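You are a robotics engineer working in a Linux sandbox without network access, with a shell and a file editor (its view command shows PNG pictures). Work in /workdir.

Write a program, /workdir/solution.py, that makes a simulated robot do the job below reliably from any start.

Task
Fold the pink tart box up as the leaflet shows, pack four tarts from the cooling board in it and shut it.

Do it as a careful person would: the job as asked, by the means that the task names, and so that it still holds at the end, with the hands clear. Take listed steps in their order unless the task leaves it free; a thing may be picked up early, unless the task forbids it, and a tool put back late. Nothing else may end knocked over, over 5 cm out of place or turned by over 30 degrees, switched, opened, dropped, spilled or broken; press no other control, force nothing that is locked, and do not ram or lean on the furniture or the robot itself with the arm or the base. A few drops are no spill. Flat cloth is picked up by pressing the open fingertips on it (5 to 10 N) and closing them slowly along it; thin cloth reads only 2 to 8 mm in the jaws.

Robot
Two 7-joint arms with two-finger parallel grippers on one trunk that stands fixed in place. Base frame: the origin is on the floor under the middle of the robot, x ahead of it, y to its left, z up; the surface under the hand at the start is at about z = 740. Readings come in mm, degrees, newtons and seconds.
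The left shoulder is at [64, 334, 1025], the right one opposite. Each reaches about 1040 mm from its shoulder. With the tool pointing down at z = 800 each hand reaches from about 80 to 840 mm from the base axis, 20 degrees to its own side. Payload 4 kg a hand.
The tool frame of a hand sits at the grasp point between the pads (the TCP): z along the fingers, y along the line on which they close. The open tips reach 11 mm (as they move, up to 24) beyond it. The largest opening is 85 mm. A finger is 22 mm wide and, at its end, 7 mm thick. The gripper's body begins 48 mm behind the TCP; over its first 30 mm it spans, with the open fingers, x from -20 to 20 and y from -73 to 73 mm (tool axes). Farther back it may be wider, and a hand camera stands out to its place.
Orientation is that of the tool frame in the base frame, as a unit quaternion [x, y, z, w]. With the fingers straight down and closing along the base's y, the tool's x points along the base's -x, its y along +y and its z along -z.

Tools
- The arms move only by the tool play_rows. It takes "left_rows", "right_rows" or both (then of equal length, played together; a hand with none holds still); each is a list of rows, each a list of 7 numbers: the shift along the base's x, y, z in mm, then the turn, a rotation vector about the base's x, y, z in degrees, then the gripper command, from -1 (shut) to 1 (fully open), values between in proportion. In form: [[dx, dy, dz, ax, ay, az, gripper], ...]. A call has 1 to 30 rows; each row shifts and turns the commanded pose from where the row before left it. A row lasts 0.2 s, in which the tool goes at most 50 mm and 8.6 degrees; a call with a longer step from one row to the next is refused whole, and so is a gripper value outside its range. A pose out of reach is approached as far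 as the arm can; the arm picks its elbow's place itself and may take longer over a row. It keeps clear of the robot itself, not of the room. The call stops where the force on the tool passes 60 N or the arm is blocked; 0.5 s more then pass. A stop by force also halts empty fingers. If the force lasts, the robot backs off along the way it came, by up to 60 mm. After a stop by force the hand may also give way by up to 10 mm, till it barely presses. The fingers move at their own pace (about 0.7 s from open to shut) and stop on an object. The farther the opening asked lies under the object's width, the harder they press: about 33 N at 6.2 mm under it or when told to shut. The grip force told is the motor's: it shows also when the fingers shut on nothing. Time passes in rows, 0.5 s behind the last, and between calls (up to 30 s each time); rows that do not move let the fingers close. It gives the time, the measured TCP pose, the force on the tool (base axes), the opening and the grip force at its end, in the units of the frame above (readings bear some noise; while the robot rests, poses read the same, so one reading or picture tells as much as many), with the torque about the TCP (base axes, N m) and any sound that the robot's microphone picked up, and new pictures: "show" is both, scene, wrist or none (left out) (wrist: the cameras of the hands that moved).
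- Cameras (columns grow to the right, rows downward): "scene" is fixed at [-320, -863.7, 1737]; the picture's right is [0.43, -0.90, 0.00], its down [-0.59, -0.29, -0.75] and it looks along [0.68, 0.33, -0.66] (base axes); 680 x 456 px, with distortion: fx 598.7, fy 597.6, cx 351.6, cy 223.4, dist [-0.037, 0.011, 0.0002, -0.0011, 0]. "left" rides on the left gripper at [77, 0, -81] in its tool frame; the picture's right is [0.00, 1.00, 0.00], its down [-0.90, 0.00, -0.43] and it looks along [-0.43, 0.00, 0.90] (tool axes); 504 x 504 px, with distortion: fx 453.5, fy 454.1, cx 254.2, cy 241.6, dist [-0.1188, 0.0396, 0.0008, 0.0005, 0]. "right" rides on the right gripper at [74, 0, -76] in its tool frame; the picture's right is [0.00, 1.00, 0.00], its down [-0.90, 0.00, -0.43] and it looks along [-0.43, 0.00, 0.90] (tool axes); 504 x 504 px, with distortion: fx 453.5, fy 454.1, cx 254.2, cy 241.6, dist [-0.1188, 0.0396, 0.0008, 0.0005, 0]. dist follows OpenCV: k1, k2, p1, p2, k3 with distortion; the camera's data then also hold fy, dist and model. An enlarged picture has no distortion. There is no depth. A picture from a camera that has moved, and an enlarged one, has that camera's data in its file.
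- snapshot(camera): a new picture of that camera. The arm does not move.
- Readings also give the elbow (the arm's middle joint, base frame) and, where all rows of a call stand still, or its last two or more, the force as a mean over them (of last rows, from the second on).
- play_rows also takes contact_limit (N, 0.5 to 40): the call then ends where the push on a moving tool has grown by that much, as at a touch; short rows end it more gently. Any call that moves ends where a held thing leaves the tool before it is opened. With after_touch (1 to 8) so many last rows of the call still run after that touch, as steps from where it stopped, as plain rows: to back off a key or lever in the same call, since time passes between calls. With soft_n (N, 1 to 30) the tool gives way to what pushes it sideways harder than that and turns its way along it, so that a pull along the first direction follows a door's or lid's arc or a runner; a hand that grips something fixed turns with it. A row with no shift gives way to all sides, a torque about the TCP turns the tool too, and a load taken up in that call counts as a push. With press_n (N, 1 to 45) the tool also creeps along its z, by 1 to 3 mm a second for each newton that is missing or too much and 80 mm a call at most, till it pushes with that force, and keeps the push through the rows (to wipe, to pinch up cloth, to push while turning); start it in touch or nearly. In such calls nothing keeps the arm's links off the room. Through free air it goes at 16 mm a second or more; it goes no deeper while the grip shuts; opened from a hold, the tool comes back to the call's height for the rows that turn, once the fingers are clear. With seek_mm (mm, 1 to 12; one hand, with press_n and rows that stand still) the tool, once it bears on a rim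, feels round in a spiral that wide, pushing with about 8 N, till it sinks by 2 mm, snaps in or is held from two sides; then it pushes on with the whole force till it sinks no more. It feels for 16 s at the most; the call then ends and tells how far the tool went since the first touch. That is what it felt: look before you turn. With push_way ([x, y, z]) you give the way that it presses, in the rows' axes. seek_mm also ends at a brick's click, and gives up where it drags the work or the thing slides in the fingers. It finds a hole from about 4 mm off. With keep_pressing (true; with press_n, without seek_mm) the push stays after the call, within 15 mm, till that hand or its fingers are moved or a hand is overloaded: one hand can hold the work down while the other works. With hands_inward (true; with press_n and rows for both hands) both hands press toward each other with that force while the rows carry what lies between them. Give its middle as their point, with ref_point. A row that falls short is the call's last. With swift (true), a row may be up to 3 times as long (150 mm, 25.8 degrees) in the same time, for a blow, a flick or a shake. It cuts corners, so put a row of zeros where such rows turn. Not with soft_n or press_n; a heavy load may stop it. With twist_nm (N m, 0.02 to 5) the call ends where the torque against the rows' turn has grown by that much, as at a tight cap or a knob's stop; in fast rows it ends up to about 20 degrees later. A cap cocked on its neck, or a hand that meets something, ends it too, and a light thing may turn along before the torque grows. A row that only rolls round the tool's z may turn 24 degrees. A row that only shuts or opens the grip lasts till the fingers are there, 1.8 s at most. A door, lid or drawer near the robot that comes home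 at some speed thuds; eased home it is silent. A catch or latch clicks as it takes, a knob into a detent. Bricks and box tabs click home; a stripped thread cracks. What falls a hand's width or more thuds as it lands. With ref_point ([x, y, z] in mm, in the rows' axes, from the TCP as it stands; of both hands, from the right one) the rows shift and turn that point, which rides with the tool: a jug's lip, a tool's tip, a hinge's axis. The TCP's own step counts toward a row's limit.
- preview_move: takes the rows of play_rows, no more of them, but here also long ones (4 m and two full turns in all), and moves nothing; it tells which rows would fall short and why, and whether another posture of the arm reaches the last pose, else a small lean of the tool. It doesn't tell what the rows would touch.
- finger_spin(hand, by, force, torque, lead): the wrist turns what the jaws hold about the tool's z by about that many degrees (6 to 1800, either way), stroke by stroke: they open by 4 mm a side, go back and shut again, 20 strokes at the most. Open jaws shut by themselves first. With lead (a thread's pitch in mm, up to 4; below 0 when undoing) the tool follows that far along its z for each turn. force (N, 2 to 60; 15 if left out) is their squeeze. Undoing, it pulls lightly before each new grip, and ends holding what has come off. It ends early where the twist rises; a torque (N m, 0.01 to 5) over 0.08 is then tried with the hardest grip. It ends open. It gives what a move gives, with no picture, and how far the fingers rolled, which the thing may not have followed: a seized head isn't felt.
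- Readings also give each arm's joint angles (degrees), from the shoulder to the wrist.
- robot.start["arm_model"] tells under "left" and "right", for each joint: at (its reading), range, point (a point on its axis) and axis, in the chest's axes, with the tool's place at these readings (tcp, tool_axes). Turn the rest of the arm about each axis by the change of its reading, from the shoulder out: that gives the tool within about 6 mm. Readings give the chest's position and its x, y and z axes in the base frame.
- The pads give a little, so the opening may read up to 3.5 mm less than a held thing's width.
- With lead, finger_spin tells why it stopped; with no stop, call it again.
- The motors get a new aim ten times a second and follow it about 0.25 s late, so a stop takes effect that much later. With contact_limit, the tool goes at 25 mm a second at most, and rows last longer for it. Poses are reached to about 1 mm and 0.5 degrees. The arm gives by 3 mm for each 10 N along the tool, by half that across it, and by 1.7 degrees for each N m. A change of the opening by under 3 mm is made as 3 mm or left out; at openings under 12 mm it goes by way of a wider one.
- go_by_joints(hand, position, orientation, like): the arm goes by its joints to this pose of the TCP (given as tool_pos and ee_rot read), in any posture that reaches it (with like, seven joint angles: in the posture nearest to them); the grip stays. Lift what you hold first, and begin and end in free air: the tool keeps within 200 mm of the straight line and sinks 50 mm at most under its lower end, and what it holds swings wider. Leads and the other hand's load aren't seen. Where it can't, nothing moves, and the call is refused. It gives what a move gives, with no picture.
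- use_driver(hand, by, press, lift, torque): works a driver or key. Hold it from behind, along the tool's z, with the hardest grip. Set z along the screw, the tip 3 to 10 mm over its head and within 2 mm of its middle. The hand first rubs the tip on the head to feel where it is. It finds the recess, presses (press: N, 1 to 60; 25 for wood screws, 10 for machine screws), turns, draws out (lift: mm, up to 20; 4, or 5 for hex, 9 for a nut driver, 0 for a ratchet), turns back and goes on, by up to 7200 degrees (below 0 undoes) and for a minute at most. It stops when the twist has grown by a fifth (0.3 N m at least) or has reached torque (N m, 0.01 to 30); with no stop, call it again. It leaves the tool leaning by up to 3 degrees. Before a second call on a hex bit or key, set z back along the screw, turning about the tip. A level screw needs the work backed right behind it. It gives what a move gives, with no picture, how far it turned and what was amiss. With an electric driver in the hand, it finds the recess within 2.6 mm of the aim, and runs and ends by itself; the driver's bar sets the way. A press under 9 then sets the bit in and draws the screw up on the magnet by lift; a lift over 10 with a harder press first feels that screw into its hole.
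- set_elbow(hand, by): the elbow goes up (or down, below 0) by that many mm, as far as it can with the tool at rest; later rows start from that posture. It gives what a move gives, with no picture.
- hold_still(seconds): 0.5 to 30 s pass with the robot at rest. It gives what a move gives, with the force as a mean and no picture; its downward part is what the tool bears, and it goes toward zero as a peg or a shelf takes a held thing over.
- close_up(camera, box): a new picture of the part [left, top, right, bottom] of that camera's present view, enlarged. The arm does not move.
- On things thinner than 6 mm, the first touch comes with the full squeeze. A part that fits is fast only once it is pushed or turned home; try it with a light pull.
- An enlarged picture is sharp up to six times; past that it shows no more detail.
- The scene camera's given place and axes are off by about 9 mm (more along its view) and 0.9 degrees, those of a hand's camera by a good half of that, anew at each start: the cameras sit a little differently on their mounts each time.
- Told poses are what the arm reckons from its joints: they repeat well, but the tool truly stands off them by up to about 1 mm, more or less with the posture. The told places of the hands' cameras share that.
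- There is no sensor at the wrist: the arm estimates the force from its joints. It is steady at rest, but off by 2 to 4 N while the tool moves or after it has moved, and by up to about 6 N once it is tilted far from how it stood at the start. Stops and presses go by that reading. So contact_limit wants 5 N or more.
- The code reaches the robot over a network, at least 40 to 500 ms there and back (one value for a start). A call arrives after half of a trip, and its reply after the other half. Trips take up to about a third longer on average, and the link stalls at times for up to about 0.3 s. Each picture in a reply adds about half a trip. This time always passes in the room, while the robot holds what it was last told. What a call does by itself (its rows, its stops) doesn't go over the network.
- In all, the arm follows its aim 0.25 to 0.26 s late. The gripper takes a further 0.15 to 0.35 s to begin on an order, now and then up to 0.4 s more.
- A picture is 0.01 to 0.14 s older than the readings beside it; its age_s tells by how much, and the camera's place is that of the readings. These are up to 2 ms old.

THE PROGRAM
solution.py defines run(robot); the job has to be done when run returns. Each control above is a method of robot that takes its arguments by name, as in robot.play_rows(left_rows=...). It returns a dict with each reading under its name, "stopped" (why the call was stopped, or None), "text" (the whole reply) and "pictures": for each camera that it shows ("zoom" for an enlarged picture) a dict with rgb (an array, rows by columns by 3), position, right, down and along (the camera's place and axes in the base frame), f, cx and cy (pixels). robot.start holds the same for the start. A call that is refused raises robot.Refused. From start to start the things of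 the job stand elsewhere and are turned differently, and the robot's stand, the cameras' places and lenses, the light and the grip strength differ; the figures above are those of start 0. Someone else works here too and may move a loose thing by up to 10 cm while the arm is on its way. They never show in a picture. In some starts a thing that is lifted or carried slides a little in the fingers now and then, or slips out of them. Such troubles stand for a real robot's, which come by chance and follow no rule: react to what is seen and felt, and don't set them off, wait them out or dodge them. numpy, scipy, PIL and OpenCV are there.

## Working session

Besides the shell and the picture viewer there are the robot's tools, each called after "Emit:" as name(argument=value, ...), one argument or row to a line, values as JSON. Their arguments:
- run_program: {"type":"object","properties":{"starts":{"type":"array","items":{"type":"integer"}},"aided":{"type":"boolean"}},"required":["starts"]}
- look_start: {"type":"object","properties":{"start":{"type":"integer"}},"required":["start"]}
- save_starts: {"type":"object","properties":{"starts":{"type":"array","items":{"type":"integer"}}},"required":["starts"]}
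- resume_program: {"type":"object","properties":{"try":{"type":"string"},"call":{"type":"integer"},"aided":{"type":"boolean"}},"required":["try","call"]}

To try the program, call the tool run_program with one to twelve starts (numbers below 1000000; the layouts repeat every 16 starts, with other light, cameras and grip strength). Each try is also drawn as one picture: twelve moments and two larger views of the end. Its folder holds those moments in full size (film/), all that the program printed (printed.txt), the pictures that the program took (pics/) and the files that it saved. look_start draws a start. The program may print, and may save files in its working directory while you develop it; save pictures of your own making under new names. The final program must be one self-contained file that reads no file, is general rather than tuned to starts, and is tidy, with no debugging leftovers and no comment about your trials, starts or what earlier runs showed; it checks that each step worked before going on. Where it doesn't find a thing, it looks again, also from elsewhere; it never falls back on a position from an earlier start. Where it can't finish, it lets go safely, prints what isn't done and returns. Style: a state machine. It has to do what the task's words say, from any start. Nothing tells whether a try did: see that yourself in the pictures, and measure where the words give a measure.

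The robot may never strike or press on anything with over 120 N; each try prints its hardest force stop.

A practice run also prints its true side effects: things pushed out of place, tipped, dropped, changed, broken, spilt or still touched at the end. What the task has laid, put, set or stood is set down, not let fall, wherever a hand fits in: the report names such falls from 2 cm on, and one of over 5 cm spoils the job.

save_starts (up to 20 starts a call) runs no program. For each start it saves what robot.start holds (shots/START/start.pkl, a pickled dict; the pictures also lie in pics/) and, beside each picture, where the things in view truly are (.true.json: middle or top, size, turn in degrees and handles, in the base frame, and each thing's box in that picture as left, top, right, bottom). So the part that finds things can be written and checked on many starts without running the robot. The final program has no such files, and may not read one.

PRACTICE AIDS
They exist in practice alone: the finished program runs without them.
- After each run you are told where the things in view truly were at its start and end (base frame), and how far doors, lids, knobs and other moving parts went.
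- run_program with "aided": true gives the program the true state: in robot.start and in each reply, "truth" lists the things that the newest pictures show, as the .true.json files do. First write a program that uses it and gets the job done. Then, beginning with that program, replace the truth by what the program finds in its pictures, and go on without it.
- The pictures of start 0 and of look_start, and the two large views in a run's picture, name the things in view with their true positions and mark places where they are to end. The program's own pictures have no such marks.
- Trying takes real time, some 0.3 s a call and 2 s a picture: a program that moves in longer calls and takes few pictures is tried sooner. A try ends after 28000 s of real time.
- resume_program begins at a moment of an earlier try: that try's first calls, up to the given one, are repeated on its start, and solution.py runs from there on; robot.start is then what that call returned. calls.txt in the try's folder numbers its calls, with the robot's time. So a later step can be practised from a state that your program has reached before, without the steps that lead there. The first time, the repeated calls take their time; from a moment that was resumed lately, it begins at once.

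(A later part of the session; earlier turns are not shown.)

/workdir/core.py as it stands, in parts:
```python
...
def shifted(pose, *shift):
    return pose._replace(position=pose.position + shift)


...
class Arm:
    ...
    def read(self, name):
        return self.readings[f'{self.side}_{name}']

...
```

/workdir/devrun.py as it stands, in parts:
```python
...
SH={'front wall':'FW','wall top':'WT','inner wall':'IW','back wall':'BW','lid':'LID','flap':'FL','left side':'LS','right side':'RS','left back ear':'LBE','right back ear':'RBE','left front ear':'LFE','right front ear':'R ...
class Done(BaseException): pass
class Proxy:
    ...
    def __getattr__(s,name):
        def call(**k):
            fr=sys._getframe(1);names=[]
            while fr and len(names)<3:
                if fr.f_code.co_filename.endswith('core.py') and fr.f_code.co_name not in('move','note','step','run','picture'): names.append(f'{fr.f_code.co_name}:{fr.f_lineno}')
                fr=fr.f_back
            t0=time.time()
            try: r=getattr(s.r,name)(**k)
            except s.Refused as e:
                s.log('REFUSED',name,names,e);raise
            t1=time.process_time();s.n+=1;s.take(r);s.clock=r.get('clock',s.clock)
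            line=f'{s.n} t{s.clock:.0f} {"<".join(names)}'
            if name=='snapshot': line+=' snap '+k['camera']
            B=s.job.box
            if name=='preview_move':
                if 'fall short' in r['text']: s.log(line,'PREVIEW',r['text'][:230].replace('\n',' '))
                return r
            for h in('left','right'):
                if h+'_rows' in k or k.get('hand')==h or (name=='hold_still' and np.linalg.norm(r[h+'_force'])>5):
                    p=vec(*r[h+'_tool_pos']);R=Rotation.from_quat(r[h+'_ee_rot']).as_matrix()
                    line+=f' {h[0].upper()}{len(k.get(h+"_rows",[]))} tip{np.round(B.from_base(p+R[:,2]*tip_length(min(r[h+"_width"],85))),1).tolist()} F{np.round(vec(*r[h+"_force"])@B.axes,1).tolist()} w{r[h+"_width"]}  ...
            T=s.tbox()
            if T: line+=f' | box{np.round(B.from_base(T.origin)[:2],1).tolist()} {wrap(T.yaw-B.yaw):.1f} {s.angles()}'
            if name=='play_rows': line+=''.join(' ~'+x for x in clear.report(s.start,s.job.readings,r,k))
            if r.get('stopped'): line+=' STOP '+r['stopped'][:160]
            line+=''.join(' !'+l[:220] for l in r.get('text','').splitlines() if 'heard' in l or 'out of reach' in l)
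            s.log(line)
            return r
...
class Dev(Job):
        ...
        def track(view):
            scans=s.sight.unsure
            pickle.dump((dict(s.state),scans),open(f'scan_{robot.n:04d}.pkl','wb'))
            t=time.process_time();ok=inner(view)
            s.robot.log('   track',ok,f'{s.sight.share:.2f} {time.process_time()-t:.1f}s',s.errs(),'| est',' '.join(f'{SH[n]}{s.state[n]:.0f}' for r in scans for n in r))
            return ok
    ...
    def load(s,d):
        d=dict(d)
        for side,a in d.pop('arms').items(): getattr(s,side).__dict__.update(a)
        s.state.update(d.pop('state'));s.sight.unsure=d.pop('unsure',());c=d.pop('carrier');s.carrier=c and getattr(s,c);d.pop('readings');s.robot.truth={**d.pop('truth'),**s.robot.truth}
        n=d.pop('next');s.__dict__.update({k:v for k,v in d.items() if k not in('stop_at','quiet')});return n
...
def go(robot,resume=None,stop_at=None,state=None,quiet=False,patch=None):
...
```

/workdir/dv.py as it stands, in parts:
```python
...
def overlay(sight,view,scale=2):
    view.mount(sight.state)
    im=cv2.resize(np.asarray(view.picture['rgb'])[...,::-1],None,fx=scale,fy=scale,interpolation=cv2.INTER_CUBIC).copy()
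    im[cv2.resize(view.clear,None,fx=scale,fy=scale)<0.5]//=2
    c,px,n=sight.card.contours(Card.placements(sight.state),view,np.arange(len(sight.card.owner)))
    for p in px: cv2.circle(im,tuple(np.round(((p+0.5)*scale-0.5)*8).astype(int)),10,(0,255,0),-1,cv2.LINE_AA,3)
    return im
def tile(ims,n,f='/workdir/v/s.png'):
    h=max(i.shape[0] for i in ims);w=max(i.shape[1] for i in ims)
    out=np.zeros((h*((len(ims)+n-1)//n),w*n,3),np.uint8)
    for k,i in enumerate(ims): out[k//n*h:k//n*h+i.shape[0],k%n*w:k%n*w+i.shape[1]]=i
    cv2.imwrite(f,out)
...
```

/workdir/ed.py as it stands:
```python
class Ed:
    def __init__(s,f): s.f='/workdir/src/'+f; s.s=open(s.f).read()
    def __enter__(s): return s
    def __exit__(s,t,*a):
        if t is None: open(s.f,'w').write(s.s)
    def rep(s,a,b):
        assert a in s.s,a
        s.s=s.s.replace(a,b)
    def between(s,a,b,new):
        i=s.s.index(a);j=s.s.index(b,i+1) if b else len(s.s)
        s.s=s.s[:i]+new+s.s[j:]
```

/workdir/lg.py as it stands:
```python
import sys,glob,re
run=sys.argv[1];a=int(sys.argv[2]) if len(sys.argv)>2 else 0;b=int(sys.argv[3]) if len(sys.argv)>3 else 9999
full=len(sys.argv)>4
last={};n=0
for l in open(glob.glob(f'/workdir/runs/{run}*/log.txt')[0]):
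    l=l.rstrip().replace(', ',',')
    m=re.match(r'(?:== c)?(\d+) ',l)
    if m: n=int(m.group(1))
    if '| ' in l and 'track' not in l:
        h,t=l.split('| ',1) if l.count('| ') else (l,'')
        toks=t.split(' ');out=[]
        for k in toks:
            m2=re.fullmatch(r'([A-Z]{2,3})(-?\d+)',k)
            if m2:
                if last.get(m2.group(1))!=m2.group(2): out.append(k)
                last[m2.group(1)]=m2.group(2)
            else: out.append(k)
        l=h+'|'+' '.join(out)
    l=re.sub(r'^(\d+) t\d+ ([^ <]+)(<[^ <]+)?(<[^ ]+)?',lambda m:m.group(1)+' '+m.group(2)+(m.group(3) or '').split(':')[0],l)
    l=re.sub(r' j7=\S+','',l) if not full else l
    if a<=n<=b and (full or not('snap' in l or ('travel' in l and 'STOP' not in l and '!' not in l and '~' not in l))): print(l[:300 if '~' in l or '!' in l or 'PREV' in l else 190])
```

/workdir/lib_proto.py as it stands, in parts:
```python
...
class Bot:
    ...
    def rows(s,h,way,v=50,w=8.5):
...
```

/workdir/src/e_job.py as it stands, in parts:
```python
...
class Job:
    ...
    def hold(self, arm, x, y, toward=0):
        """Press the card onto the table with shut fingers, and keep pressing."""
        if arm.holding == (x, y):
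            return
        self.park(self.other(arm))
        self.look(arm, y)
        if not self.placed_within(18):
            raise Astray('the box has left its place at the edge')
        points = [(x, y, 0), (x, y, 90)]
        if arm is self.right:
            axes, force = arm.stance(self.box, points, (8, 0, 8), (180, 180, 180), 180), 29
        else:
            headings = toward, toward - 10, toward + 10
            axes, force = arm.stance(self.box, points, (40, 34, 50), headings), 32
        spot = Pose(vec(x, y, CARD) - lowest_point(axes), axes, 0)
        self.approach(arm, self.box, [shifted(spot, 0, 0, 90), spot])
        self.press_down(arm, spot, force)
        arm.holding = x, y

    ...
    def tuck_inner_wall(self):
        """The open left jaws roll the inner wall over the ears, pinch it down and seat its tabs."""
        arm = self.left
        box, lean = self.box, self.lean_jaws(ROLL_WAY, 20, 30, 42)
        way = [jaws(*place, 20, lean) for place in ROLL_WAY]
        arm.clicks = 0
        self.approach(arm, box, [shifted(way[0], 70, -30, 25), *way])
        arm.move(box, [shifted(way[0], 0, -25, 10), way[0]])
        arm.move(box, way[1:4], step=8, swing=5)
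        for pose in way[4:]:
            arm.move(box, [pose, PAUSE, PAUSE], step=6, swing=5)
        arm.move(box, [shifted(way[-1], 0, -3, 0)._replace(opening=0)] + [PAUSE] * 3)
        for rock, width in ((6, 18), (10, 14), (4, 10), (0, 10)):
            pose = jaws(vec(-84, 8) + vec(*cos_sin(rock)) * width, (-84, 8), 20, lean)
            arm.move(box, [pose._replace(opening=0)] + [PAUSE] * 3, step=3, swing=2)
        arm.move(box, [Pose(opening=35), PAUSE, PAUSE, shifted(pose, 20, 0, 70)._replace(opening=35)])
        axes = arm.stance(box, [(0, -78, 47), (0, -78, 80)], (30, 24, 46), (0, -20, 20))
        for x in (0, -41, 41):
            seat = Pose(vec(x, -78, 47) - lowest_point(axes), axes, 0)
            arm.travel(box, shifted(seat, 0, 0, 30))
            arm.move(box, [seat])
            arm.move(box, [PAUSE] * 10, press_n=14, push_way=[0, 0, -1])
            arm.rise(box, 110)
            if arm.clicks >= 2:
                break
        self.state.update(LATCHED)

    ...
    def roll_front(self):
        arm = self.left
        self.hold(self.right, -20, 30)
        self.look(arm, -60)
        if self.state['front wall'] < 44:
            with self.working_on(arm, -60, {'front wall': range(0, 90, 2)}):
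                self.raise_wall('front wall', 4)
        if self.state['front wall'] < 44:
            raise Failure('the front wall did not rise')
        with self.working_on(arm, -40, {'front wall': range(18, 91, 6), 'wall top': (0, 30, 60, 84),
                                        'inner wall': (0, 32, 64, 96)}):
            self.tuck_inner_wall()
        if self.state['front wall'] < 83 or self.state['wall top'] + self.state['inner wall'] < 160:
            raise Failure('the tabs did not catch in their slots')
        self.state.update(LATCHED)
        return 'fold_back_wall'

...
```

Emit:
run_program(
  starts=[2,15,7,3],
  aided=true,
)

```text
start 2: the program ran to its end; ended at 500 s after 260 calls; force stops 0; side effects: none; picture: runs/054_start2/film.png
truly, at the start (base frame, mm): pink tart box middle [645.0, 78.0, 741.0], turned -175.0 degrees; tart middle [762.0, 302.0, 759.0], turned 126.0 degrees; pink tart box inside top [646.0, 76.0, 743.0], turned -175.0 degrees; tart middle [679.0, 304.0, 759.0], turned 163.0 degrees; tart middle [596.0, 305.0, 759.0], turned -160.0 degrees; tart middle [845.0, 301.0, 759.0], turned 89.0 degrees; pink tart box right back ear middle [557.0, -33.0, 741.0], turned to 0.0 degrees (shut 90.0, open 0.0); pink tart box right lid wing middle [576.0, -134.0, 741.0], turned to 0.0 degrees (shut 90.0, open 0.0); pink tart box right side middle [548.0, 69.0, 741.0], turned to 0.0 degrees (shut 90.0, open 0.0); pink tart box back wall middle [655.0, -25.0, 741.0], turned to -0.0 degrees (shut 90.0, open 0.0); pink tart box lid middle [663.0, -123.0, 741.0], turned to 0.0 degrees (shut 90.0, open 0.0); pink tart box right front ear middle [539.0, 174.0, 741.0], turned to -0.0 degrees (shut 90.0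, open 0.0); pink tart box inner wall middle [632.0, 230.0, 741.0], turned to 0.0 degrees (shut 90.0, open 0.0); pink tart box lid flap middle [672.0, -216.0, 741.0], turned to 0.0 degrees (shut 90.0, open 0.0); pink tart box wall top middle [634.0, 205.0, 741.0], turned to 0.0 degrees (shut 90.0, open 0.0); pink tart box front wall middle [636.0, 180.0, 741.0], turned to -0.0 degrees (shut 90.0, open 0.0)
truly, at the end (base frame, mm): pink tart box middle [541.0, 32.0, 741.0], turned 180.0 degrees; tart middle [762.0, 302.0, 759.0], turned 126.0 degrees; pink tart box inside top [541.0, 30.0, 743.0], turned 180.0 degrees; tart middle [679.0, 304.0, 759.0], turned 163.0 degrees; tart middle [596.0, 305.0, 759.0], turned -160.0 degrees; tart middle [845.0, 301.0, 759.0], turned 89.0 degrees; pink tart box right side middle [464.0, 32.0, 763.0], turned to 86.9 degrees (shut 90.0, open 0.0); pink tart box right front ear middle [491.0, 114.0, 764.0], turned to 81.8 degrees (shut 90.0, open 0.0); pink tart box right back ear middle [488.0, -45.0, 764.0], turned to 92.8 degrees (shut 90.0, open 0.0); pink tart box front wall middle [542.0, 135.0, 742.0], turned to 0.1 degrees (shut 90.0, open 0.0); pink tart box wall top middle [542.0, 160.0, 742.0], turned to 1.1 degrees (shut 90.0, open 0.0); pink tart box left back ear middle [597.0, -46.0, 767.0], turned to 93.1 degrees (shut 90.0, open 0.0); pink tart box inner wall middle [543.0, 184.0, 742.0], turned to 0.1 degrees (shut 90.0, open 0.0); pink tart box left front ear middle [595.0, 109.0, 767.0], turned to 90.1 degrees (shut 90.0, open 0.0); pink tart box back wall middle [541.0, -72.0, 742.0], turned to 0.0 degrees (shut 90.0, open 0.0); pink tart box lid middle [540.0, -170.0, 742.0], turned to -0.1 degrees (shut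 90.0, open 0.0)
truly, parts that move: pink tart box right back ear turns from 90 (shut) to 0 (open) degrees: 0 at the start, -62.3 to 159.2 on the way, 92.8 at the end; pink tart box right lid wing turns from 90 (shut) to 0 (open) degrees: 0 at the start, 0 to 0 on the way, -0 at the end; pink tart box right side turns from 90 (shut) to 0 (open) degrees: 0 at the start, 0 to 155.6 on the way, 86.9 at the end; pink tart box back wall turns from 90 (shut) to 0 (open) degrees: -0 at the start, -0 to 0.5 on the way, 0 at the end; pink tart box lid turns from 90 (shut) to 0 (open) degrees: 0 at the start, -0.5 to 0 on the way, -0.1 at the end; pink tart box right front ear turns from 90 (shut) to 0 (open) degrees: -0 at the start, -62.4 to 142.7 on the way, 81.8 at the end; pink tart box inner wall turns from 90 (shut) to 0 (open) degrees: 0 at the start, 0 to 0.2 on the way, 0.1 at the end; pink tart box lid flap turns from 90 (shut) to 0 (open) degrees: 0 at the start, 0 to 0 on the way, 0 at the end
c176 roll_front: the box has left its place at the edge
c212 roll_front: the finger could not get under the front wall
c233 roll_front: the finger could not get under the front wall
c254 roll_front: the finger could not get under the front wall
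Not done
end c260 t500 real 315s err[0.8, 0.3, -0.0] 0.7  | LS80 LBE93 LFE90 RS87 RBE93 RFE82

start 15: the program ran to its end; ended at 628 s after 248 calls; force stops 0; side effects: none; picture: runs/054_start15/film.png
truly, at the start (base frame, mm): pink tart box middle [663.0, 34.0, 741.0], turned -178.0 degrees; tart middle [734.0, 330.0, 759.0], turned 117.0 degrees; pink tart box inside top [663.0, 32.0, 743.0], turned -178.0 degrees; tart middle [570.0, 358.0, 759.0], turned -169.0 degrees; tart middle [815.0, 316.0, 759.0], turned 80.0 degrees; tart middle [652.0, 344.0, 759.0], turned 154.0 degrees; pink tart box right back ear middle [569.0, -73.0, 741.0], turned to 0.0 degrees (shut 90.0, open 0.0); spindle cap middle [450.0, 590.0, 748.0], turned 0.0 degrees; pink tart box right side middle [565.0, 30.0, 741.0], turned to 0.0 degrees (shut 90.0, open 0.0); juice strainer middle [370.0, 585.0, 753.0], turned 0.0 degrees; pink tart box right lid wing middle [583.0, -174.0, 741.0], turned to 0.0 degrees (shut 90.0, open 0.0); pink tart box right front ear middle [560.0, 135.0, 741.0], turned to -0.0 degrees (shut 90.0, open 0.0); cooling board middle [692.0, 337.0, 745.0], turned 80.0 degrees; press spindle middle [370.0, 700.0, 782.0], turned 0.0 degrees; pink tart box back wall middle [667.0, -69.0, 741.0], turned to -0.0 degrees (shut 90.0, open 0.0); spindle holder middle [370.0, 700.0, 762.0], turned 0.0 degrees
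truly, at the end (base frame, mm): pink tart box middle [542.0, 28.0, 741.0], turned -173.0 degrees; tart middle [734.0, 330.0, 759.0], turned 117.0 degrees; pink tart box inside top [542.0, 26.0, 743.0], turned -173.0 degrees; tart middle [652.0, 344.0, 759.0], turned 154.0 degrees; pink tart box right side middle [464.0, 18.0, 763.0], turned to 85.7 degrees (shut 90.0, open 0.0); pink tart box right front ear middle [481.0, 101.0, 765.0], turned to 84.7 degrees (shut 90.0, open 0.0); pink tart box inner wall middle [526.0, 156.0, 794.0], turned to -3.3 degrees (shut 90.0, open 0.0); pink tart box wall top middle [528.0, 139.0, 777.0], turned to -0.6 degrees (shut 90.0, open 0.0); pink tart box front wall middle [530.0, 123.0, 758.0], turned to 49.1 degrees (shut 90.0, open 0.0); pink tart box right back ear middle [497.0, -54.0, 765.0], turned to 95.3 degrees (shut 90.0, open 0.0); pink tart box left back ear middle [606.0, -42.0, 767.0], turned to 93.7 degrees (shut 90.0, open 0.0); pink tart box left front ear middle [585.0, 112.0, 767.0], turned to 88.2 degrees (shut 90.0, open 0.0); pink tart box back wall middle [554.0, -75.0, 742.0], turned to 0.0 degrees (shut 90.0, open 0.0); pink tart box lid middle [566.0, -172.0, 742.0], turned to -0.0 degrees (shut 90.0, open 0.0); pink tart box left lid wing middle [654.0, -164.0, 742.0], turned to -0.0 degrees (shut 90.0, open 0.0); pink tart box left side middle [621.0, 37.0, 763.0], turned to 80.5 degrees (shut 90.0, open 0.0)
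truly, parts that move: pink tart box right back ear turns from 90 (shut) to 0 (open) degrees: 0 at the start, -64.7 to 161.8 on the way, 95.3 at the end; pink tart box right side turns from 90 (shut) to 0 (open) degrees: 0 at the start, 0 to 156.2 on the way, 85.7 at the end; pink tart box right lid wing turns from 90 (shut) to 0 (open) degrees: 0 at the start, 0 to 0 on the way, -0 at the end; pink tart box right front ear turns from 90 (shut) to 0 (open) degrees: -0 at the start, -64.8 to 145 on the way, 84.7 at the end; pink tart box back wall turns from 90 (shut) to 0 (open) degrees: -0 at the start, -0 to 0.5 on the way, 0 at the end; pink tart box lid turns from 90 (shut) to 0 (open) degrees: 0 at the start, -0.5 to 0 on the way, -0 at the end; pink tart box front wall turns from 90 (shut) to 0 (open) degrees: -0 at the start, -0 to 89.6 on the way, 49.1 at the end; pink tart box wall top turns from 90 (shut) to 0 (open) degrees: 0 at the start, -0.6 to 1.3 on the way, -0.6 at the end
c165 roll_front: the front wall did not rise
c197 roll_front: the left arm stopped: out of reach
While letting go: the left arm stopped: out of reach
c219 roll_front: the left arm stopped: out of reach
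While letting go: the left arm stopped: out of reach
c242 roll_front: the left arm stopped: out of reach
While letting go: the left arm stopped: out of reach
Not done
end c248 t627 real 382s err[-1.3, -0.1, 0.8] 0.3 IW0/-3 LS74/80 | FW49 IW-3 LS80 LBE94 LFE88 RS86 RBE95 RFE85

start 7: the program ran to its end; ended at 637 s after 346 calls; force stops 0; side effects: none; picture: runs/054_start7/film.png
truly, at the start (base frame, mm): pink tart box middle [636.0, -464.0, 741.0], turned 134.0 degrees; tart middle [897.0, -195.0, 759.0], turned 99.0 degrees; pink tart box inside top [635.0, -465.0, 743.0], turned 134.0 degrees; tart middle [733.0, -220.0, 759.0], turned 173.0 degrees; tart middle [815.0, -207.0, 759.0], turned 136.0 degrees; tart middle [651.0, -232.0, 759.0], turned -150.0 degrees; pink tart box right back ear middle [494.0, -465.0, 741.0], turned to 0.0 degrees (shut 90.0, open 0.0); pink tart box back wall middle [561.0, -536.0, 741.0], turned to -0.0 degrees (shut 90.0, open 0.0); pink tart box right side middle [568.0, -393.0, 741.0], turned to 0.0 degrees (shut 90.0, open 0.0); pink tart box right lid wing middle [427.0, -542.0, 741.0], turned to 0.0 degrees (shut 90.0, open 0.0); pink tart box lid middle [491.0, -604.0, 741.0], turned to 0.0 degrees (shut 90.0, open 0.0); pink tart box left back ear middle [630.0, -606.0, 741.0], turned to 0.0 degrees (shut 90.0, open 0.0); pink tart box right front ear middle [644.0, -321.0, 741.0], turned to -0.0 degrees (shut 90.0, open 0.0); pink tart box left side middle [704.0, -535.0, 741.0], turned to 0.0 degrees (shut 90.0, open 0.0); pink tart box left lid wing middle [550.0, -669.0, 741.0], turned to 0.0 degrees (shut 90.0, open 0.0); pink tart box front wall middle [710.0, -393.0, 741.0],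 turned to -0.0 degrees (shut 90.0, open 0.0)
truly, at the end (base frame, mm): pink tart box middle [453.0, -392.0, 741.0], turned 133.0 degrees; tart middle [897.0, -195.0, 759.0], turned 99.0 degrees; pink tart box inside top [452.0, -393.0, 743.0], turned 133.0 degrees; tart middle [733.0, -220.0, 759.0], turned 173.0 degrees; tart middle [815.0, -207.0, 759.0], turned 136.0 degrees; tart middle [651.0, -232.0, 759.0], turned -150.0 degrees; pink tart box right side middle [401.0, -336.0, 763.0], turned to 90.4 degrees (shut 90.0, open 0.0); pink tart box wall top middle [511.0, -338.0, 785.0], turned to 85.5 degrees (shut 90.0, open 0.0); pink tart box inner wall middle [508.0, -341.0, 764.0], turned to 93.5 degrees (shut 90.0, open 0.0); pink tart box front wall middle [513.0, -336.0, 763.0], turned to 89.3 degrees (shut 90.0, open 0.0); pink tart box right back ear middle [362.0, -406.0, 763.0], turned to 94.2 degrees (shut 90.0, open 0.0); pink tart box left back ear middle [432.0, -483.0, 763.0], turned to 92.2 degrees (shut 90.0, open 0.0); pink tart box back wall middle [378.0, -462.0, 742.0], turned to 0.1 degrees (shut 90.0, open 0.0); pink tart box lid middle [306.0, -529.0, 742.0], turned to -0.2 degrees (shut 90.0, open 0.0); pink tart box left lid wing middle [364.0, -596.0, 742.0], turned to -0.0 degrees (shut 90.0, open 0.0); pink tart box left side middle [505.0, -448.0, 763.0], turned to 90.5 degrees (shut 90.0, open 0.0)
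truly, parts that move: pink tart box right back ear turns from 90 (shut) to 0 (open) degrees: 0 at the start, -56.8 to 161.1 on the way, 94.2 at the end; pink tart box back wall turns from 90 (shut) to 0 (open) degrees: -0 at the start, -0 to 0.3 on the way, 0.1 at the end; pink tart box right side turns from 90 (shut) to 0 (open) degrees: 0 at the start, 0 to 154.2 on the way, 90.4 at the end; pink tart box right lid wing turns from 90 (shut) to 0 (open) degrees: 0 at the start, 0 to 0 on the way, -0 at the end; pink tart box lid turns from 90 (shut) to 0 (open) degrees: 0 at the start, -0.3 to 0 on the way, -0.2 at the end; pink tart box left back ear turns from 90 (shut) to 0 (open) degrees: 0 at the start, -68.1 to 159.3 on the way, 92.2 at the end; pink tart box right front ear turns from 90 (shut) to 0 (open) degrees: -0 at the start, -56.8 to 144.9 on the way, 89.6 at the end; pink tart box left side turns from 90 (shut) to 0 (open) degrees: 0 at the start, -0.1 to 157.4 on the way, 90.5 at the end
c203 roll_front: the tabs did not catch in their slots
c248 roll_front: the tabs did not catch in their slots
c295 roll_front: the tabs did not catch in their slots
c342 roll_front: the tabs did not catch in their slots
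Not done
end c346 t637 real 440s err[-0.9, 1.9, 0.4] 0.1 WT30/86 IW96/94 | FW89 WT86 IW94 LS90 LBE92 LFE90 RS90 RBE94 RFE90

start 3: the program ran to its end; ended at 631 s after 358 calls; force stops 0; side effects: none; picture: runs/054_start3/film.png
truly, at the start (base frame, mm): pink tart box middle [595.0, -510.0, 741.0], turned 122.0 degrees; tart middle [779.0, -236.0, 759.0], turned -121.0 degrees; pink tart box inside top [594.0, -511.0, 743.0], turned 122.0 degrees; tart middle [748.0, -159.0, 759.0], turned -158.0 degrees; tart middle [843.0, -389.0, 759.0], turned -47.0 degrees; tart middle [811.0, -312.0, 759.0], turned -84.0 degrees; pink tart box back wall middle [507.0, -565.0, 741.0], turned to -0.0 degrees (shut 90.0, open 0.0); pink tart box lid middle [424.0, -617.0, 741.0], turned to 0.0 degrees (shut 90.0, open 0.0); pink tart box right back ear middle [456.0, -481.0, 741.0], turned to 0.0 degrees (shut 90.0, open 0.0); pink tart box right lid wing middle [375.0, -543.0, 741.0], turned to 0.0 degrees (shut 90.0, open 0.0); pink tart box left back ear middle [560.0, -648.0, 741.0], turned to 0.0 degrees (shut 90.0, open 0.0); pink tart box left lid wing middle [468.0, -693.0, 741.0], turned to 0.0 degrees (shut 90.0, open 0.0); pink tart box lid flap middle [345.0, -666.0, 741.0], turned to 0.0 degrees (shut 90.0, open 0.0); pink tart box right side middle [543.0, -427.0, 741.0], turned to 0.0 degrees (shut 90.0, open 0.0); pink tart box left side middle [647.0, -594.0, 741.0], turned to 0.0 degrees (shut 90.0, open 0.0); crate end middle [287.0, -731.0, 810.0], turned -135.0 degrees
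truly, at the end (base frame, mm): pink tart box middle [426.0, -350.0, 741.0], turned 134.0 degrees; tart middle [779.0, -236.0, 759.0], turned -121.0 degrees; pink tart box inside top [424.0, -351.0, 743.0], turned 134.0 degrees; tart middle [748.0, -159.0, 759.0], turned -158.0 degrees; tart middle [843.0, -389.0, 759.0], turned -47.0 degrees; tart middle [811.0, -312.0, 759.0], turned -84.0 degrees; pink tart box right side middle [372.0, -295.0, 763.0], turned to 90.2 degrees (shut 90.0, open 0.0); pink tart box wall top middle [482.0, -295.0, 785.0], turned to 87.1 degrees (shut 90.0, open 0.0); pink tart box inner wall middle [479.0, -298.0, 764.0], turned to 91.9 degrees (shut 90.0, open 0.0); pink tart box front wall middle [484.0, -293.0, 763.0], turned to 89.3 degrees (shut 90.0, open 0.0); pink tart box right back ear middle [334.0, -366.0, 763.0], turned to 92.9 degrees (shut 90.0, open 0.0); pink tart box left back ear middle [406.0, -441.0, 763.0], turned to 93.0 degrees (shut 90.0, open 0.0); pink tart box back wall middle [351.0, -422.0, 742.0], turned to 0.2 degrees (shut 90.0, open 0.0); pink tart box lid middle [281.0, -490.0, 742.0], turned to -0.2 degrees (shut 90.0, open 0.0); pink tart box left lid wing middle [340.0, -556.0, 742.0], turned to 0.0 degrees (shut 90.0, open 0.0); pink tart box left side middle [479.0, -405.0, 763.0], turned to 90.4 degrees (shut 90.0, open 0.0)
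truly, parts that move: pink tart box back wall turns from 90 (shut) to 0 (open) degrees: -0 at the start, -0 to 0.3 on the way, 0.2 at the end; pink tart box lid turns from 90 (shut) to 0 (open) degrees: 0 at the start, -0.3 to 0 on the way, -0.2 at the end; pink tart box right back ear turns from 90 (shut) to 0 (open) degrees: 0 at the start, -59.5 to 159.5 on the way, 92.9 at the end; pink tart box right lid wing turns from 90 (shut) to 0 (open) degrees: 0 at the start, 0 to 0 on the way, -0 at the end; pink tart box left back ear turns from 90 (shut) to 0 (open) degrees: 0 at the start, -68.1 to 159.9 on the way, 93 at the end; pink tart box left lid wing turns from 90 (shut) to 0 (open) degrees: 0 at the start, 0 to 0 on the way, 0 at the end; pink tart box lid flap turns from 90 (shut) to 0 (open) degrees: 0 at the start, 0 to 0 on the way, 0 at the end; pink tart box right side turns from 90 (shut) to 0 (open) degrees: 0 at the start, 0 to 154.9 on the way, 90.2 at the end
c212 roll_front: the tabs did not catch in their slots
c260 roll_front: the tabs did not catch in their slots
c307 roll_front: the tabs did not catch in their slots
c354 roll_front: the tabs did not catch in their slots
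Not done
end c358 t631 real 433s err[-0.8, -0.1, 0.8] -0.1 WT30/87 IW96/92 | FW89 WT87 IW92 LS90 LBE93 LFE90 RS90 RBE93 RFE90
```

```bash
cd /workdir && python lg.py 054_start2 72 178 | grep -v "track True\|press_down\|rise\|probe" | cut -c1-200 | awk 'NR>6' | grep -v "overfold:\|lift_by_edge" ; python lg.py 054_start2 206 212 full | cut -c1-220
```

```text
83 wait:648<overfold L0 tip[32.7,-9.2,28.0] F[4.0,-0.5,4.7] w0.0 R0 tip[-17.0,20.8,3.4] F[3.8,4.2,28.0] w0.0 |box[-1.8,-0.6] 0.2 RS154
== c87 t165 fold_left_side err[0.3,-0.4,-0.0] 0.4  edge 40,43 |
121 wait:648<overfold L0 tip[-2.4,42.9,9.2] F[4.7,-1.7,31.9] w0.0 R0 tip[-56.8,-44.9,23.3] F[-4.6,3.6,7.9] w0.0 |box[1.2,0.4] -0.2 LS148 LBE-34 LFE-34
128 swing_ear:1280<fold R3 tip[-117.8,-93.8,50.6] F[0.4,2.0,-0.1] w0.0 |box[1.2,0.1] -0.2
129 swing_ear:1281<fold R1 tip[-118.5,-109.9,13.1] F[0.9,2.6,-0.8] w0.0 |box[0.2,0.1] -0.2
130 swing_ear:1283<fold R19 tip[-38.7,-41.7,13.1] F[1.4,2.3,-0.4] w0.0 |box[7.3,4.1] 4.8 LS80 LFE156 ~ARMS 37
131 wait:648<swing_ear L0 tip[-1.0,46.1,8.9] F[5.7,1.6,31.7] w0.0 |box[6.3,3.1] 4.8 LFE155
132 swing_ear:1286<fold R9 tip[-45.1,-118.3,163.4] F[0.5,2.7,-3.0] w0.0 |box[6.3,3.1] 4.8 LS78 LFE90
136 travel:743<approach R8 tip[119.4,-89.3,162.5] F[0.3,4.1,-2.2] w0.0 |box[0.7,-0.4] -0.1 ~ARMS 28
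137 swing_ear:1280<fold R3 tip[118.6,-91.5,53.8] F[2.2,1.5,-2.0] w0.0 |box[0.7,-0.4] -0.1 ~ARMS 8
138 swing_ear:1281<fold R1 tip[118.6,-91.7,13.5] F[-1.1,1.9,-2.0] w0.0 |box[0.7,-0.4] -0.1 ~ARMS 4
139 swing_ear:1283<fold R19 tip[38.0,-48.1,13.5] F[0.9,2.0,-1.7] w0.0 |box[0.7,-0.4] -0.1 RS87 RFE143
140 wait:648<swing_ear L0 tip[-3.8,42.9,9.1] F[4.3,1.2,31.3] w0.0 |box[-0.3,-0.3] -0.1 RS86 RFE142
141 swing_ear:1286<fold R9 tip[38.9,-118.3,162.4] F[0.9,1.6,-0.4] w0.0 |box[-0.3,-0.3] -0.1 RFE83
== c143 t274 fold_back_ears err[-0.2,-0.1,-0.0] 0.0  edge 24,46 |
157 swing_ear:1280<fold R3 tip[-117.4,103.2,53.0] F[0.6,3.4,-1.7] w0.0 |box[-0.8,-0.2] -0.2
158 swing_ear:1281<fold R1 tip[-118.3,103.1,12.7] F[1.2,3.0,-2.0] w0.0 |box[-0.8,-0.2] -0.2
159 swing_ear:1283<fold R19 tip[-52.7,40.8,12.1] F[2.1,2.9,-1.3] w0.0 |box[-0.8,-0.2] -0.2 LS80 LBE159
160 wait:648<swing_ear L0 tip[-3.8,-41.5,9.2] F[1.9,-1.9,31.9] w0.0 |box[-0.8,-0.2] -0.2
161 swing_ear:1286<fold R9 tip[-51.2,113.4,162.9] F[-0.5,1.2,-0.8] w0.0 |box[-0.8,-0.2] -0.2 LBE93
166 swing_ear:1280<fold R3 tip[114.5,87.8,53.0] F[0.7,1.9,-1.4] w0.0 |box[1.0,-0.7] 0.1
167 swing_ear:1281<fold R1 tip[114.8,88.1,13.0] F[2.7,2.7,-1.8] w0.0 |box[1.0,-0.7] 0.1
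168 swing_ear:1283<fold R19 tip[49.9,44.5,14.1] F[-1.1,5.7,-3.2] w0.0 |box[0.1,0.4] 0.1 RBE159
169 wait:648<swing_ear L0 tip[-2.2,-41.6,9.2] F[1.8,-1.6,31.9] w0.0 R0 tip[50.1,44.6,14.0] F[-1.3,5.4,-3.2] w0.0 |box[0.1,0.4] 0.1
170 swing_ear:1286<fold R9 tip[44.7,115.5,163.7] F[-0.2,3.1,-2.8] w0.0 |box[0.1,0.4] 0.1 RBE93
== c172 t334 roll_front err[0.5,0.2,-0.0] 0.2  edge 25,47 |
FAILURE roll_front the box has left its place at the edge
206 press_down:1169<hold R3 tip[-9.9,29.6,3.3] F[5.1,4.7,27.5] w0.0 j7=24/60/-16/63/11/64/-39,el496 |box[0.4,-0.5] -0.2
207 travel:743<look L3 tip[123.5,-60.3,193.4] F[-0.7,0.6,-1.8] w85.2 j7=54/16/-7/134/-94/-40/45,el690 |box[0.4,-0.5] -0.2
208 look:1049<roll_front snap left |box[0.4,-0.5] -0.2
   track True 0.95 0.2s err[0.4,0.6,-0.0] -0.2  | est
210 travel:743<approach L11 tip[112.5,-157.9,63.6] F[-1.0,-0.1,-1.2] w0.0 j7=-60/66/-61/132/42/5/51,el460 |box[0.4,0.6] -0.2
211 raise_wall:1304<roll_front L3 tip[103.5,-152.3,-42.9] F[0.0,-0.7,-1.0] w0.0 j7=-52/78/-45/127/48/-6/56,el380 |box[0.4,0.6] -0.2
212 raise_wall:1305<roll_front L1 tip[75.3,-153.0,-42.3] F[1.6,-1.4,-0.4] w0.0 j7=-52/79/-49/123/48/-1/55,el371 |box[0.4,0.6] -0.2 STOP stopped in row 1 (left hand): the force on the tool ch
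FAILURE roll_front the finger could not get under the front wall
```

```bash
cd /workdir && python lg.py 054_start15 150 200 full | grep -v "snap\|press_down" | cut -c1-290
```

```text
152 lift_elbow:778<travel L0 tip[173.1,-69.2,131.5] F[-3.0,-1.0,0.3] w0.0 j7=56/24/-21/134/77/50/-147,el670 |box[-1.9,-0.6] 0.3 !left hand out of reach,approached as far as the arm can: row 1
153 travel:743<look L3 tip[121.3,-60.4,192.3] F[-4.0,-1.2,0.4] w76.0 j7=50/19/-19/128/76/50/-134,el683 |box[-1.9,-0.6] 0.3
   track True 0.95 0.2s err[-0.7,0.6,0.8] 0.3  | est
156 travel:743<approach L11 tip[113.5,-159.0,60.9] F[-1.0,1.5,1.6] w0.0 j7=-54/59/-57/138/176/4/-90,el505 |box[-1.7,0.7] 0.3
157 raise_wall:1304<roll_front L3 tip[102.0,-153.6,-46.3] F[-0.6,0.3,1.3] w0.0 j7=-51/79/-50/133/165/14/-64,el367 |box[-1.7,0.7] 0.3
158 raise_wall:1305<roll_front L1 tip[62.7,-153.4,-46.9] F[0.1,-0.1,2.1] w0.0 j7=-49/78/-50/126/153/8/-54,el376 |box[-1.7,0.7] 0.3
159 raise_wall:1307<roll_front L21 tip[50.4,-90.7,29.0] F[-0.5,-5.1,1.4] w0.0 j7=-40/68/-58/127/141/9/-59,el450 |box[-5.2,6.1] 0.3 FW80 IW-3 RS86 RBE95 RFE88
160 wait:648<raise_wall L0 tip[50.6,-90.6,29.0] F[-0.5,-5.1,1.5] w0.0 j7=-40/68/-58/127/141/9/-59,el449 R0 tip[-13.8,35.1,3.6] F[0.7,6.9,28.6] w0.0 j7=24/61/-18/62/15/65/-36,el492 |box[-5.2,
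161 raise_wall:1309<roll_front L7 tip[111.7,-149.6,89.0] F[0.3,0.3,-0.1] w0.0 j7=-55/55/-61/137/139/0/-58,el531 |box[-5.2,6.1] 0.3 FW44 RFE85
162 rise:787<look L2 tip[112.0,-150.1,113.4] F[0.0,0.4,-0.3] w0.0 j7=-56/49/-62/136/137/-6/-59,el567 |box[-5.2,6.1] 0.3
163 lift_elbow:778<travel L0 tip[111.7,-149.6,113.1] F[0.5,-0.0,1.5] w0.0 j7=-32/33/-25/137/97/-33/-20,el640 |box[-5.2,6.1] 0.3 !left hand out of reach,approached as far as the arm can: row 1
164 travel:743<look L11 tip[124.3,-60.0,194.0] F[-4.1,-1.9,0.6] w85.2 j7=19/34/-64/128/84/75/-140,el639 |box[-5.3,5.1] 0.3
   track True 0.94 0.8s err[-0.9,0.0,0.8] 0.2 IW0/-3 | est FW43
FAILURE roll_front the front wall did not rise
166 rise:787<withdraw R5 tip[0.6,27.5,154.5] F[0.9,-0.5,-2.1] w0.0 j7=24/52/-19/52/11/85/-34,el548 |box[4.1,-0.5] 0.2 FW43
167 travel:743<park R5 tip[-40.2,150.5,246.1] F[-0.4,0.1,-1.8] w0.0 j7=12/41/-21/56/14/85/-24,el604 |box[4.1,-0.5] 0.2
168 lift_elbow:778<travel L0 tip[128.0,-65.7,193.7] F[-3.4,-1.9,0.5] w85.2 j7=52/19/-16/129/76/49/-134,el683 |box[4.1,-0.5] 0.2 !left hand out of reach,approached as far as the arm can: row 1
169 travel:743<park L3 tip[183.2,-69.0,141.6] F[-3.8,-1.7,2.4] w85.2 j7=57/24/-19/133/77/49/-146,el670 |box[4.1,-0.5] 0.2
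== c169 t410 roll_front err[4.1,-0.5,0.8] 0.2 IW0/-3 edge 31,58 |
170 travel:743<look R4 tip[-64.7,30.3,212.6] F[0.7,0.7,-0.3] w84.8 j7=25/53/-18/40/14/88/-31,el540 |box[4.1,-0.5] 0.2
   track True 0.88 0.2s err[-0.3,0.2,0.8] -0.4 IW0/-3 LS73/80 | est
173 travel:743<approach R4 tip[-9.3,29.6,94.6] F[0.5,-1.6,-1.6] w0.0 j7=24/55/-19/56/12/78/-33,el525 |box[-0.3,0.2] -0.4
177 travel:743<look L3 tip[124.3,-60.5,194.5] F[-4.3,-1.6,0.2] w85.2 j7=52/20/-17/127/74/50/-133,el681 |box[-1.4,-0.7] 0.6
   track True 0.93 0.2s err[-1.0,0.3,0.8] 0.6 IW0/-3 LS74/80 | est
180 travel:743<approach L11 tip[113.7,-158.9,62.0] F[-1.0,-0.3,0.5] w0.0 j7=-53/59/-57/139/176/6/-91,el506 |box[-1.0,0.3] 0.6
181 raise_wall:1304<roll_front L3 tip[103.5,-153.5,-46.3] F[0.1,-0.0,1.3] w0.0 j7=-50/80/-50/134/166/17/-65,el359 |box[-1.0,0.3] 0.6
182 raise_wall:1305<roll_front L1 tip[62.8,-153.5,-46.8] F[0.4,0.5,0.5] w0.0 j7=-49/79/-51/127/156/10/-58,el373 |box[-1.0,0.3] 0.6
183 raise_wall:1307<roll_front L21 tip[51.6,-91.0,28.6] F[-0.4,-4.1,1.5] w0.0 j7=-40/68/-58/128/144/12/-63,el449 |box[-1.0,0.3] 0.6 FW88 LFE89 RFE89
184 wait:648<raise_wall R0 tip[-10.1,30.0,3.8] F[4.4,2.0,28.9] w0.0 j7=24/61/-19/62/14/65/-34,el491 |box[-2.0,0.4] 0.6 FW90 LFE90 RFE90
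185 raise_wall:1309<roll_front L7 tip[111.8,-150.3,88.4] F[0.7,-0.1,-0.1] w0.0 j7=-54/56/-63/138/138/4/-58,el525 |box[-2.0,0.4] 0.6 FW50 LFE88 RFE85
186 rise:787<look L2 tip[111.9,-150.3,113.8] F[-0.6,1.1,0.0] w0.0 j7=-55/49/-64/138/135/-2/-59,el565 |box[-2.0,0.4] 0.6
187 lift_elbow:778<travel L0 tip[111.9,-150.2,113.8] F[0.2,0.7,0.2] w0.0 j7=-23/30/-14/138/93/-38/-17,el649 |box[-2.0,0.4] 0.6 !left hand out of reach,approached as far as the arm can: row 1
188 travel:743<look L11 tip[124.1,-60.1,193.2] F[-3.3,-1.9,1.5] w85.2 j7=117/34/73/130/22/15/-82,el628 |box[-2.0,0.4] 0.6
   track True 0.91 0.8s err[-1.2,-0.1,0.8] 0.5 IW0/-3 LS75/80 | est FW49
190 reaches:753<approach PREVIEW left hand would fall short: row 4 (row 4: joint 4 at its end (1 is at the shoulder); short by 69.0 mm and 9.0 degrees; another posture of the arm reaches the last pose)
191 lift_elbow:778<travel L0 tip[124.7,-61.1,193.1] F[-3.9,-1.1,0.4] w85.2 j7=96/22/39/129/64/31/-124,el675 |box[-1.2,-0.1] 0.5 !left hand out of reach,approached as far as the arm can: row 1
192 travel:743<park L3 tip[183.5,-70.4,141.5] F[-3.7,-1.2,2.0] w85.2 j7=100/25/36/134/62/27/-132,el663 |box[-1.2,-0.1] 0.5
193 reaches:753<approach PREVIEW left hand would fall short: row 4 (row 4: joint 4,5 at its end (1 is at the shoulder); short by 62.0 mm and 8.0 degrees; another posture of the arm reaches the last pose)
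194 straighten:772<approach L0 tip[182.8,-71.3,141.7] F[-3.2,0.2,1.1] w85.2 j7=73/22/1/134/-107/-41/37,el674 |box[-1.2,-0.1] 0.5
195 travel:743<approach L13 tip[41.5,-192.9,76.9] F[-2.8,-0.5,1.9] w44.4 j7=-51/60/-47/145/22/-35/-10,el500 |box[-1.2,-0.1] 0.5 !left hand out of reach,approached as far as the arm can: row 12 (row 12: joint 4 at its end (1 is at the shoulder); short by 39.0 mm and 3.0 degrees)
196 travel:743<approach L2 tip[42.9,-193.2,77.4] F[-2.0,0.1,0.9] w44.4 j7=-53/62/-50/145/17/-34/-5,el487 |box[-1.3,-1.1] 0.5 !left hand out of reach,approached as far as the arm can: row 1 (row 1: joint 4 at its end (1 is at the shoulder); short by 38.0 mm and 4.0 degrees)
197 travel:743<approach L2 tip[42.9,-193.2,77.4] F[-2.0,0.1,0.8] w44.4 j7=-53/62/-50/145/17/-34/-5,el487 |box[-1.3,-1.1] 0.5 !left hand out of reach,approached as far as the arm can: row 1 (row 1: joint 4 at its end (1 is at the shoulder); short by 38.0 mm and 3.0 degrees)
FAILURE roll_front the left arm stopped: out of reach
198 withdraw:1699<recover L4 tip[48.7,-203.6,86.4] F[-2.4,1.1,1.0] w44.4 j7=-67/91/-84/145/-45/-45/64,el287 |box[-1.3,-1.1] 0.5 !left hand out of reach,approached as far as the arm can: row 2 (row 2: joint 4 at its end (1 is at the shoulder); short by 16.0 mm and 0.0 degrees)
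199 rise:787<withdraw R5 tip[-4.0,32.6,155.1] F[0.7,0.8,-1.9] w0.0 j7=24/52/-19/52/11/85/-32,el548 |box[-0.1,0.8] 0.5
200 travel:743<park R5 tip[-39.7,150.3,245.9] F[0.1,-0.4,-2.0] w0.0 j7=12/40/-21/57/13/84/-23,el606 |box[-0.1,0.8] 0.5
```

```bash
cd /workdir && python - <<'E'
s=open('devrun.py').read()
s=s.replace("""            t0=time.time()
            try: r=getattr(s.r,name)(**k)""","""            if name=='play_rows' and len(k)==1 and names[0].split(':')[0] in SPLIT and len(next(iter(k.values())))>4:
                (key,rows),=k.items()
                for i in range(0,len(rows),2):
                    r=call(**{key:rows[i:i+2]});s.job.readings.update(r)
                    if r['stopped']: break
                return r
            t0=time.time()
            try: r=getattr(s.r,name)(**k)""").replace("class Done(","SPLIT=set()\nclass Done(")
open('devrun.py','w').write(s)
from ed import Ed
with Ed('e_job.py') as e:
    e.rep(" or self.state['wall top'] + self.state['inner wall'] < 160","")
    e.rep("[shifted(way[0], 70, -30, 25), *way]","[shifted(way[0], 0, -35, 65), *way]")
    e.rep("self.hold(self.right, -20, 30)","self.hold(self.right, 0, 45)")
    e.rep("(180, 180, 180), 180), 29","(180, 180, 180), 180), 35")
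E
python dry.py | grep "roll\|right_s"; cat > solution.py <<'E'
import sys;sys.path.insert(0,'/workdir')
import devrun
devrun.SPLIT.add('swing_ear')
def run(robot): devrun.go(robot,resume=('054_start2',87),stop_at='fold_back_ears')
E
python lg.py 054_start2 87 127 | grep "lift_by\|overf\|track" | cut -c1-170;python - <<'E'
from dv import *
s,v,t,d=load('054_start2',208);s.track(v);tile([overlay(s,v,1.5)],1)
E
```

```text
   roll_front/tuck_inner_wall l span 414..701 hands 13 column 348 j6 66
   roll_front/raise_wall:front wall l span 261..362 hands 89 column 485 j6 52
   roll_front/working_on l span 261..408 hands 27 column 428 j6 50
   roll_front/tuck_inner_wall l span 262..403 hands 13 column 505 j6 57
   track True 0.85 2.4s err[0.3,-0.4,-0.0] 0.4  | est RS90 RFE-30 RBE-31
   track True 0.88 0.1s err[1.0,-0.1,-0.0] 0.4  | est
   track True 0.84 0.2s err[0.8,0.1,-0.0] 0.4  | est
102 lift_by_edge:1243<fold R7 tip[-129.5,42.1,3.5] F[-19.4,0.9,-1.2] w0.0 |box[0.8,0.1] -0.6 LS4
103 lift_by_edge:1246<fold R9 tip[-109.6,40.3,29.0] F[2.1,2.1,-1.4] w0.0 |box[1.8,1.1] -0.6 LS6
104 lift_by_edge:1248<fold R1 tip[-138.6,40.8,30.4] F[0.4,2.4,-1.5] w0.0 |box[1.8,1.1] -0.6
105 rise:787<lift_by_edge R4 tip[-139.4,40.9,166.6] F[1.5,2.3,-0.8] w0.0 |box[1.8,1.1] -0.6
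   track True 0.82 1.7s err[1.2,0.4,-0.0] -0.2 LBE10/0 | est LS7 LFE-2 LBE10
111 lift_by_edge:1243<fold R7 tip[-129.5,40.7,5.0] F[-20.2,-0.7,0.5] w0.0 |box[1.2,0.4] -0.2 LS11
112 lift_by_edge:1246<fold R9 tip[-114.3,40.9,30.6] F[-7.4,2.8,-0.4] w0.0 |box[1.2,0.4] -0.2 LS52
113 lift_by_edge:1248<fold R1 tip[-139.3,40.4,30.2] F[1.0,0.9,-3.0] w0.0 |box[1.2,0.4] -0.2 LS23
114 lift_by_edge:1254<fold R3 tip[-139.4,-45.1,7.9] F[-0.5,2.7,-1.8] w0.0 |box[1.2,0.4] -0.2 ~ARMS 25
115 lift_by_edge:1255<fold R8 tip[-101.6,-45.0,34.9] F[-4.2,1.6,-0.7] w0.0 |box[1.2,0.4] -0.2 LS74 ~ARMS 29
116 overfold:1180<lift_by_edge R11 tip[-60.6,-44.9,28.2] F[-4.0,4.1,6.9] w0.0 |box[1.2,0.4] -0.2 LS139 LBE-7 LFE-7 ~ARMS 35
117 overfold:1183<lift_by_edge R3 tip[-58.2,-44.8,25.3] F[-5.6,3.8,9.7] w0.0 |box[1.2,0.4] -0.2 LS144 LBE-20 LFE-21 ~ARMS 34
118 overfold:1183<lift_by_edge R3 tip[-57.7,-44.8,24.0] F[-5.1,3.7,9.0] w0.0 |box[1.2,0.4] -0.2 LS146 LBE-27 LFE-28 ~ARMS 33
119 overfold:1183<lift_by_edge R3 tip[-57.5,-44.9,23.8] F[-4.9,3.7,8.6] w0.0 |box[1.2,0.4] -0.2 LS147 LBE-28 ~ARMS 33
120 overfold:1183<lift_by_edge R3 tip[-57.4,-44.9,23.7] F[-4.9,3.6,8.6] w0.0 |box[1.2,0.4] -0.2 ~ARMS 33
121 wait:648<overfold L0 tip[-2.4,42.9,9.2] F[4.7,-1.7,31.9] w0.0 R0 tip[-56.8,-44.9,23.3] F[-4.6,3.6,7.9] w0.0 |box[1.2,0.4] -0.2 LS148 LBE-34 LFE-34
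122 overfold:1186<lift_by_edge R6 tip[-119.6,-44.6,88.4] F[-1.0,2.9,-1.7] w0.0 |box[1.2,0.4] -0.2 LS87 LBE-15 LFE-15
123 rise:787<lift_by_edge R3 tip[-118.7,-44.8,166.3] F[1.4,3.0,-3.4] w0.0 |box[1.2,0.4] -0.2
   track True 0.97 2.0s err[1.2,0.1,-0.0] -0.2  | est LS87 LFE-15 LBE-14
```

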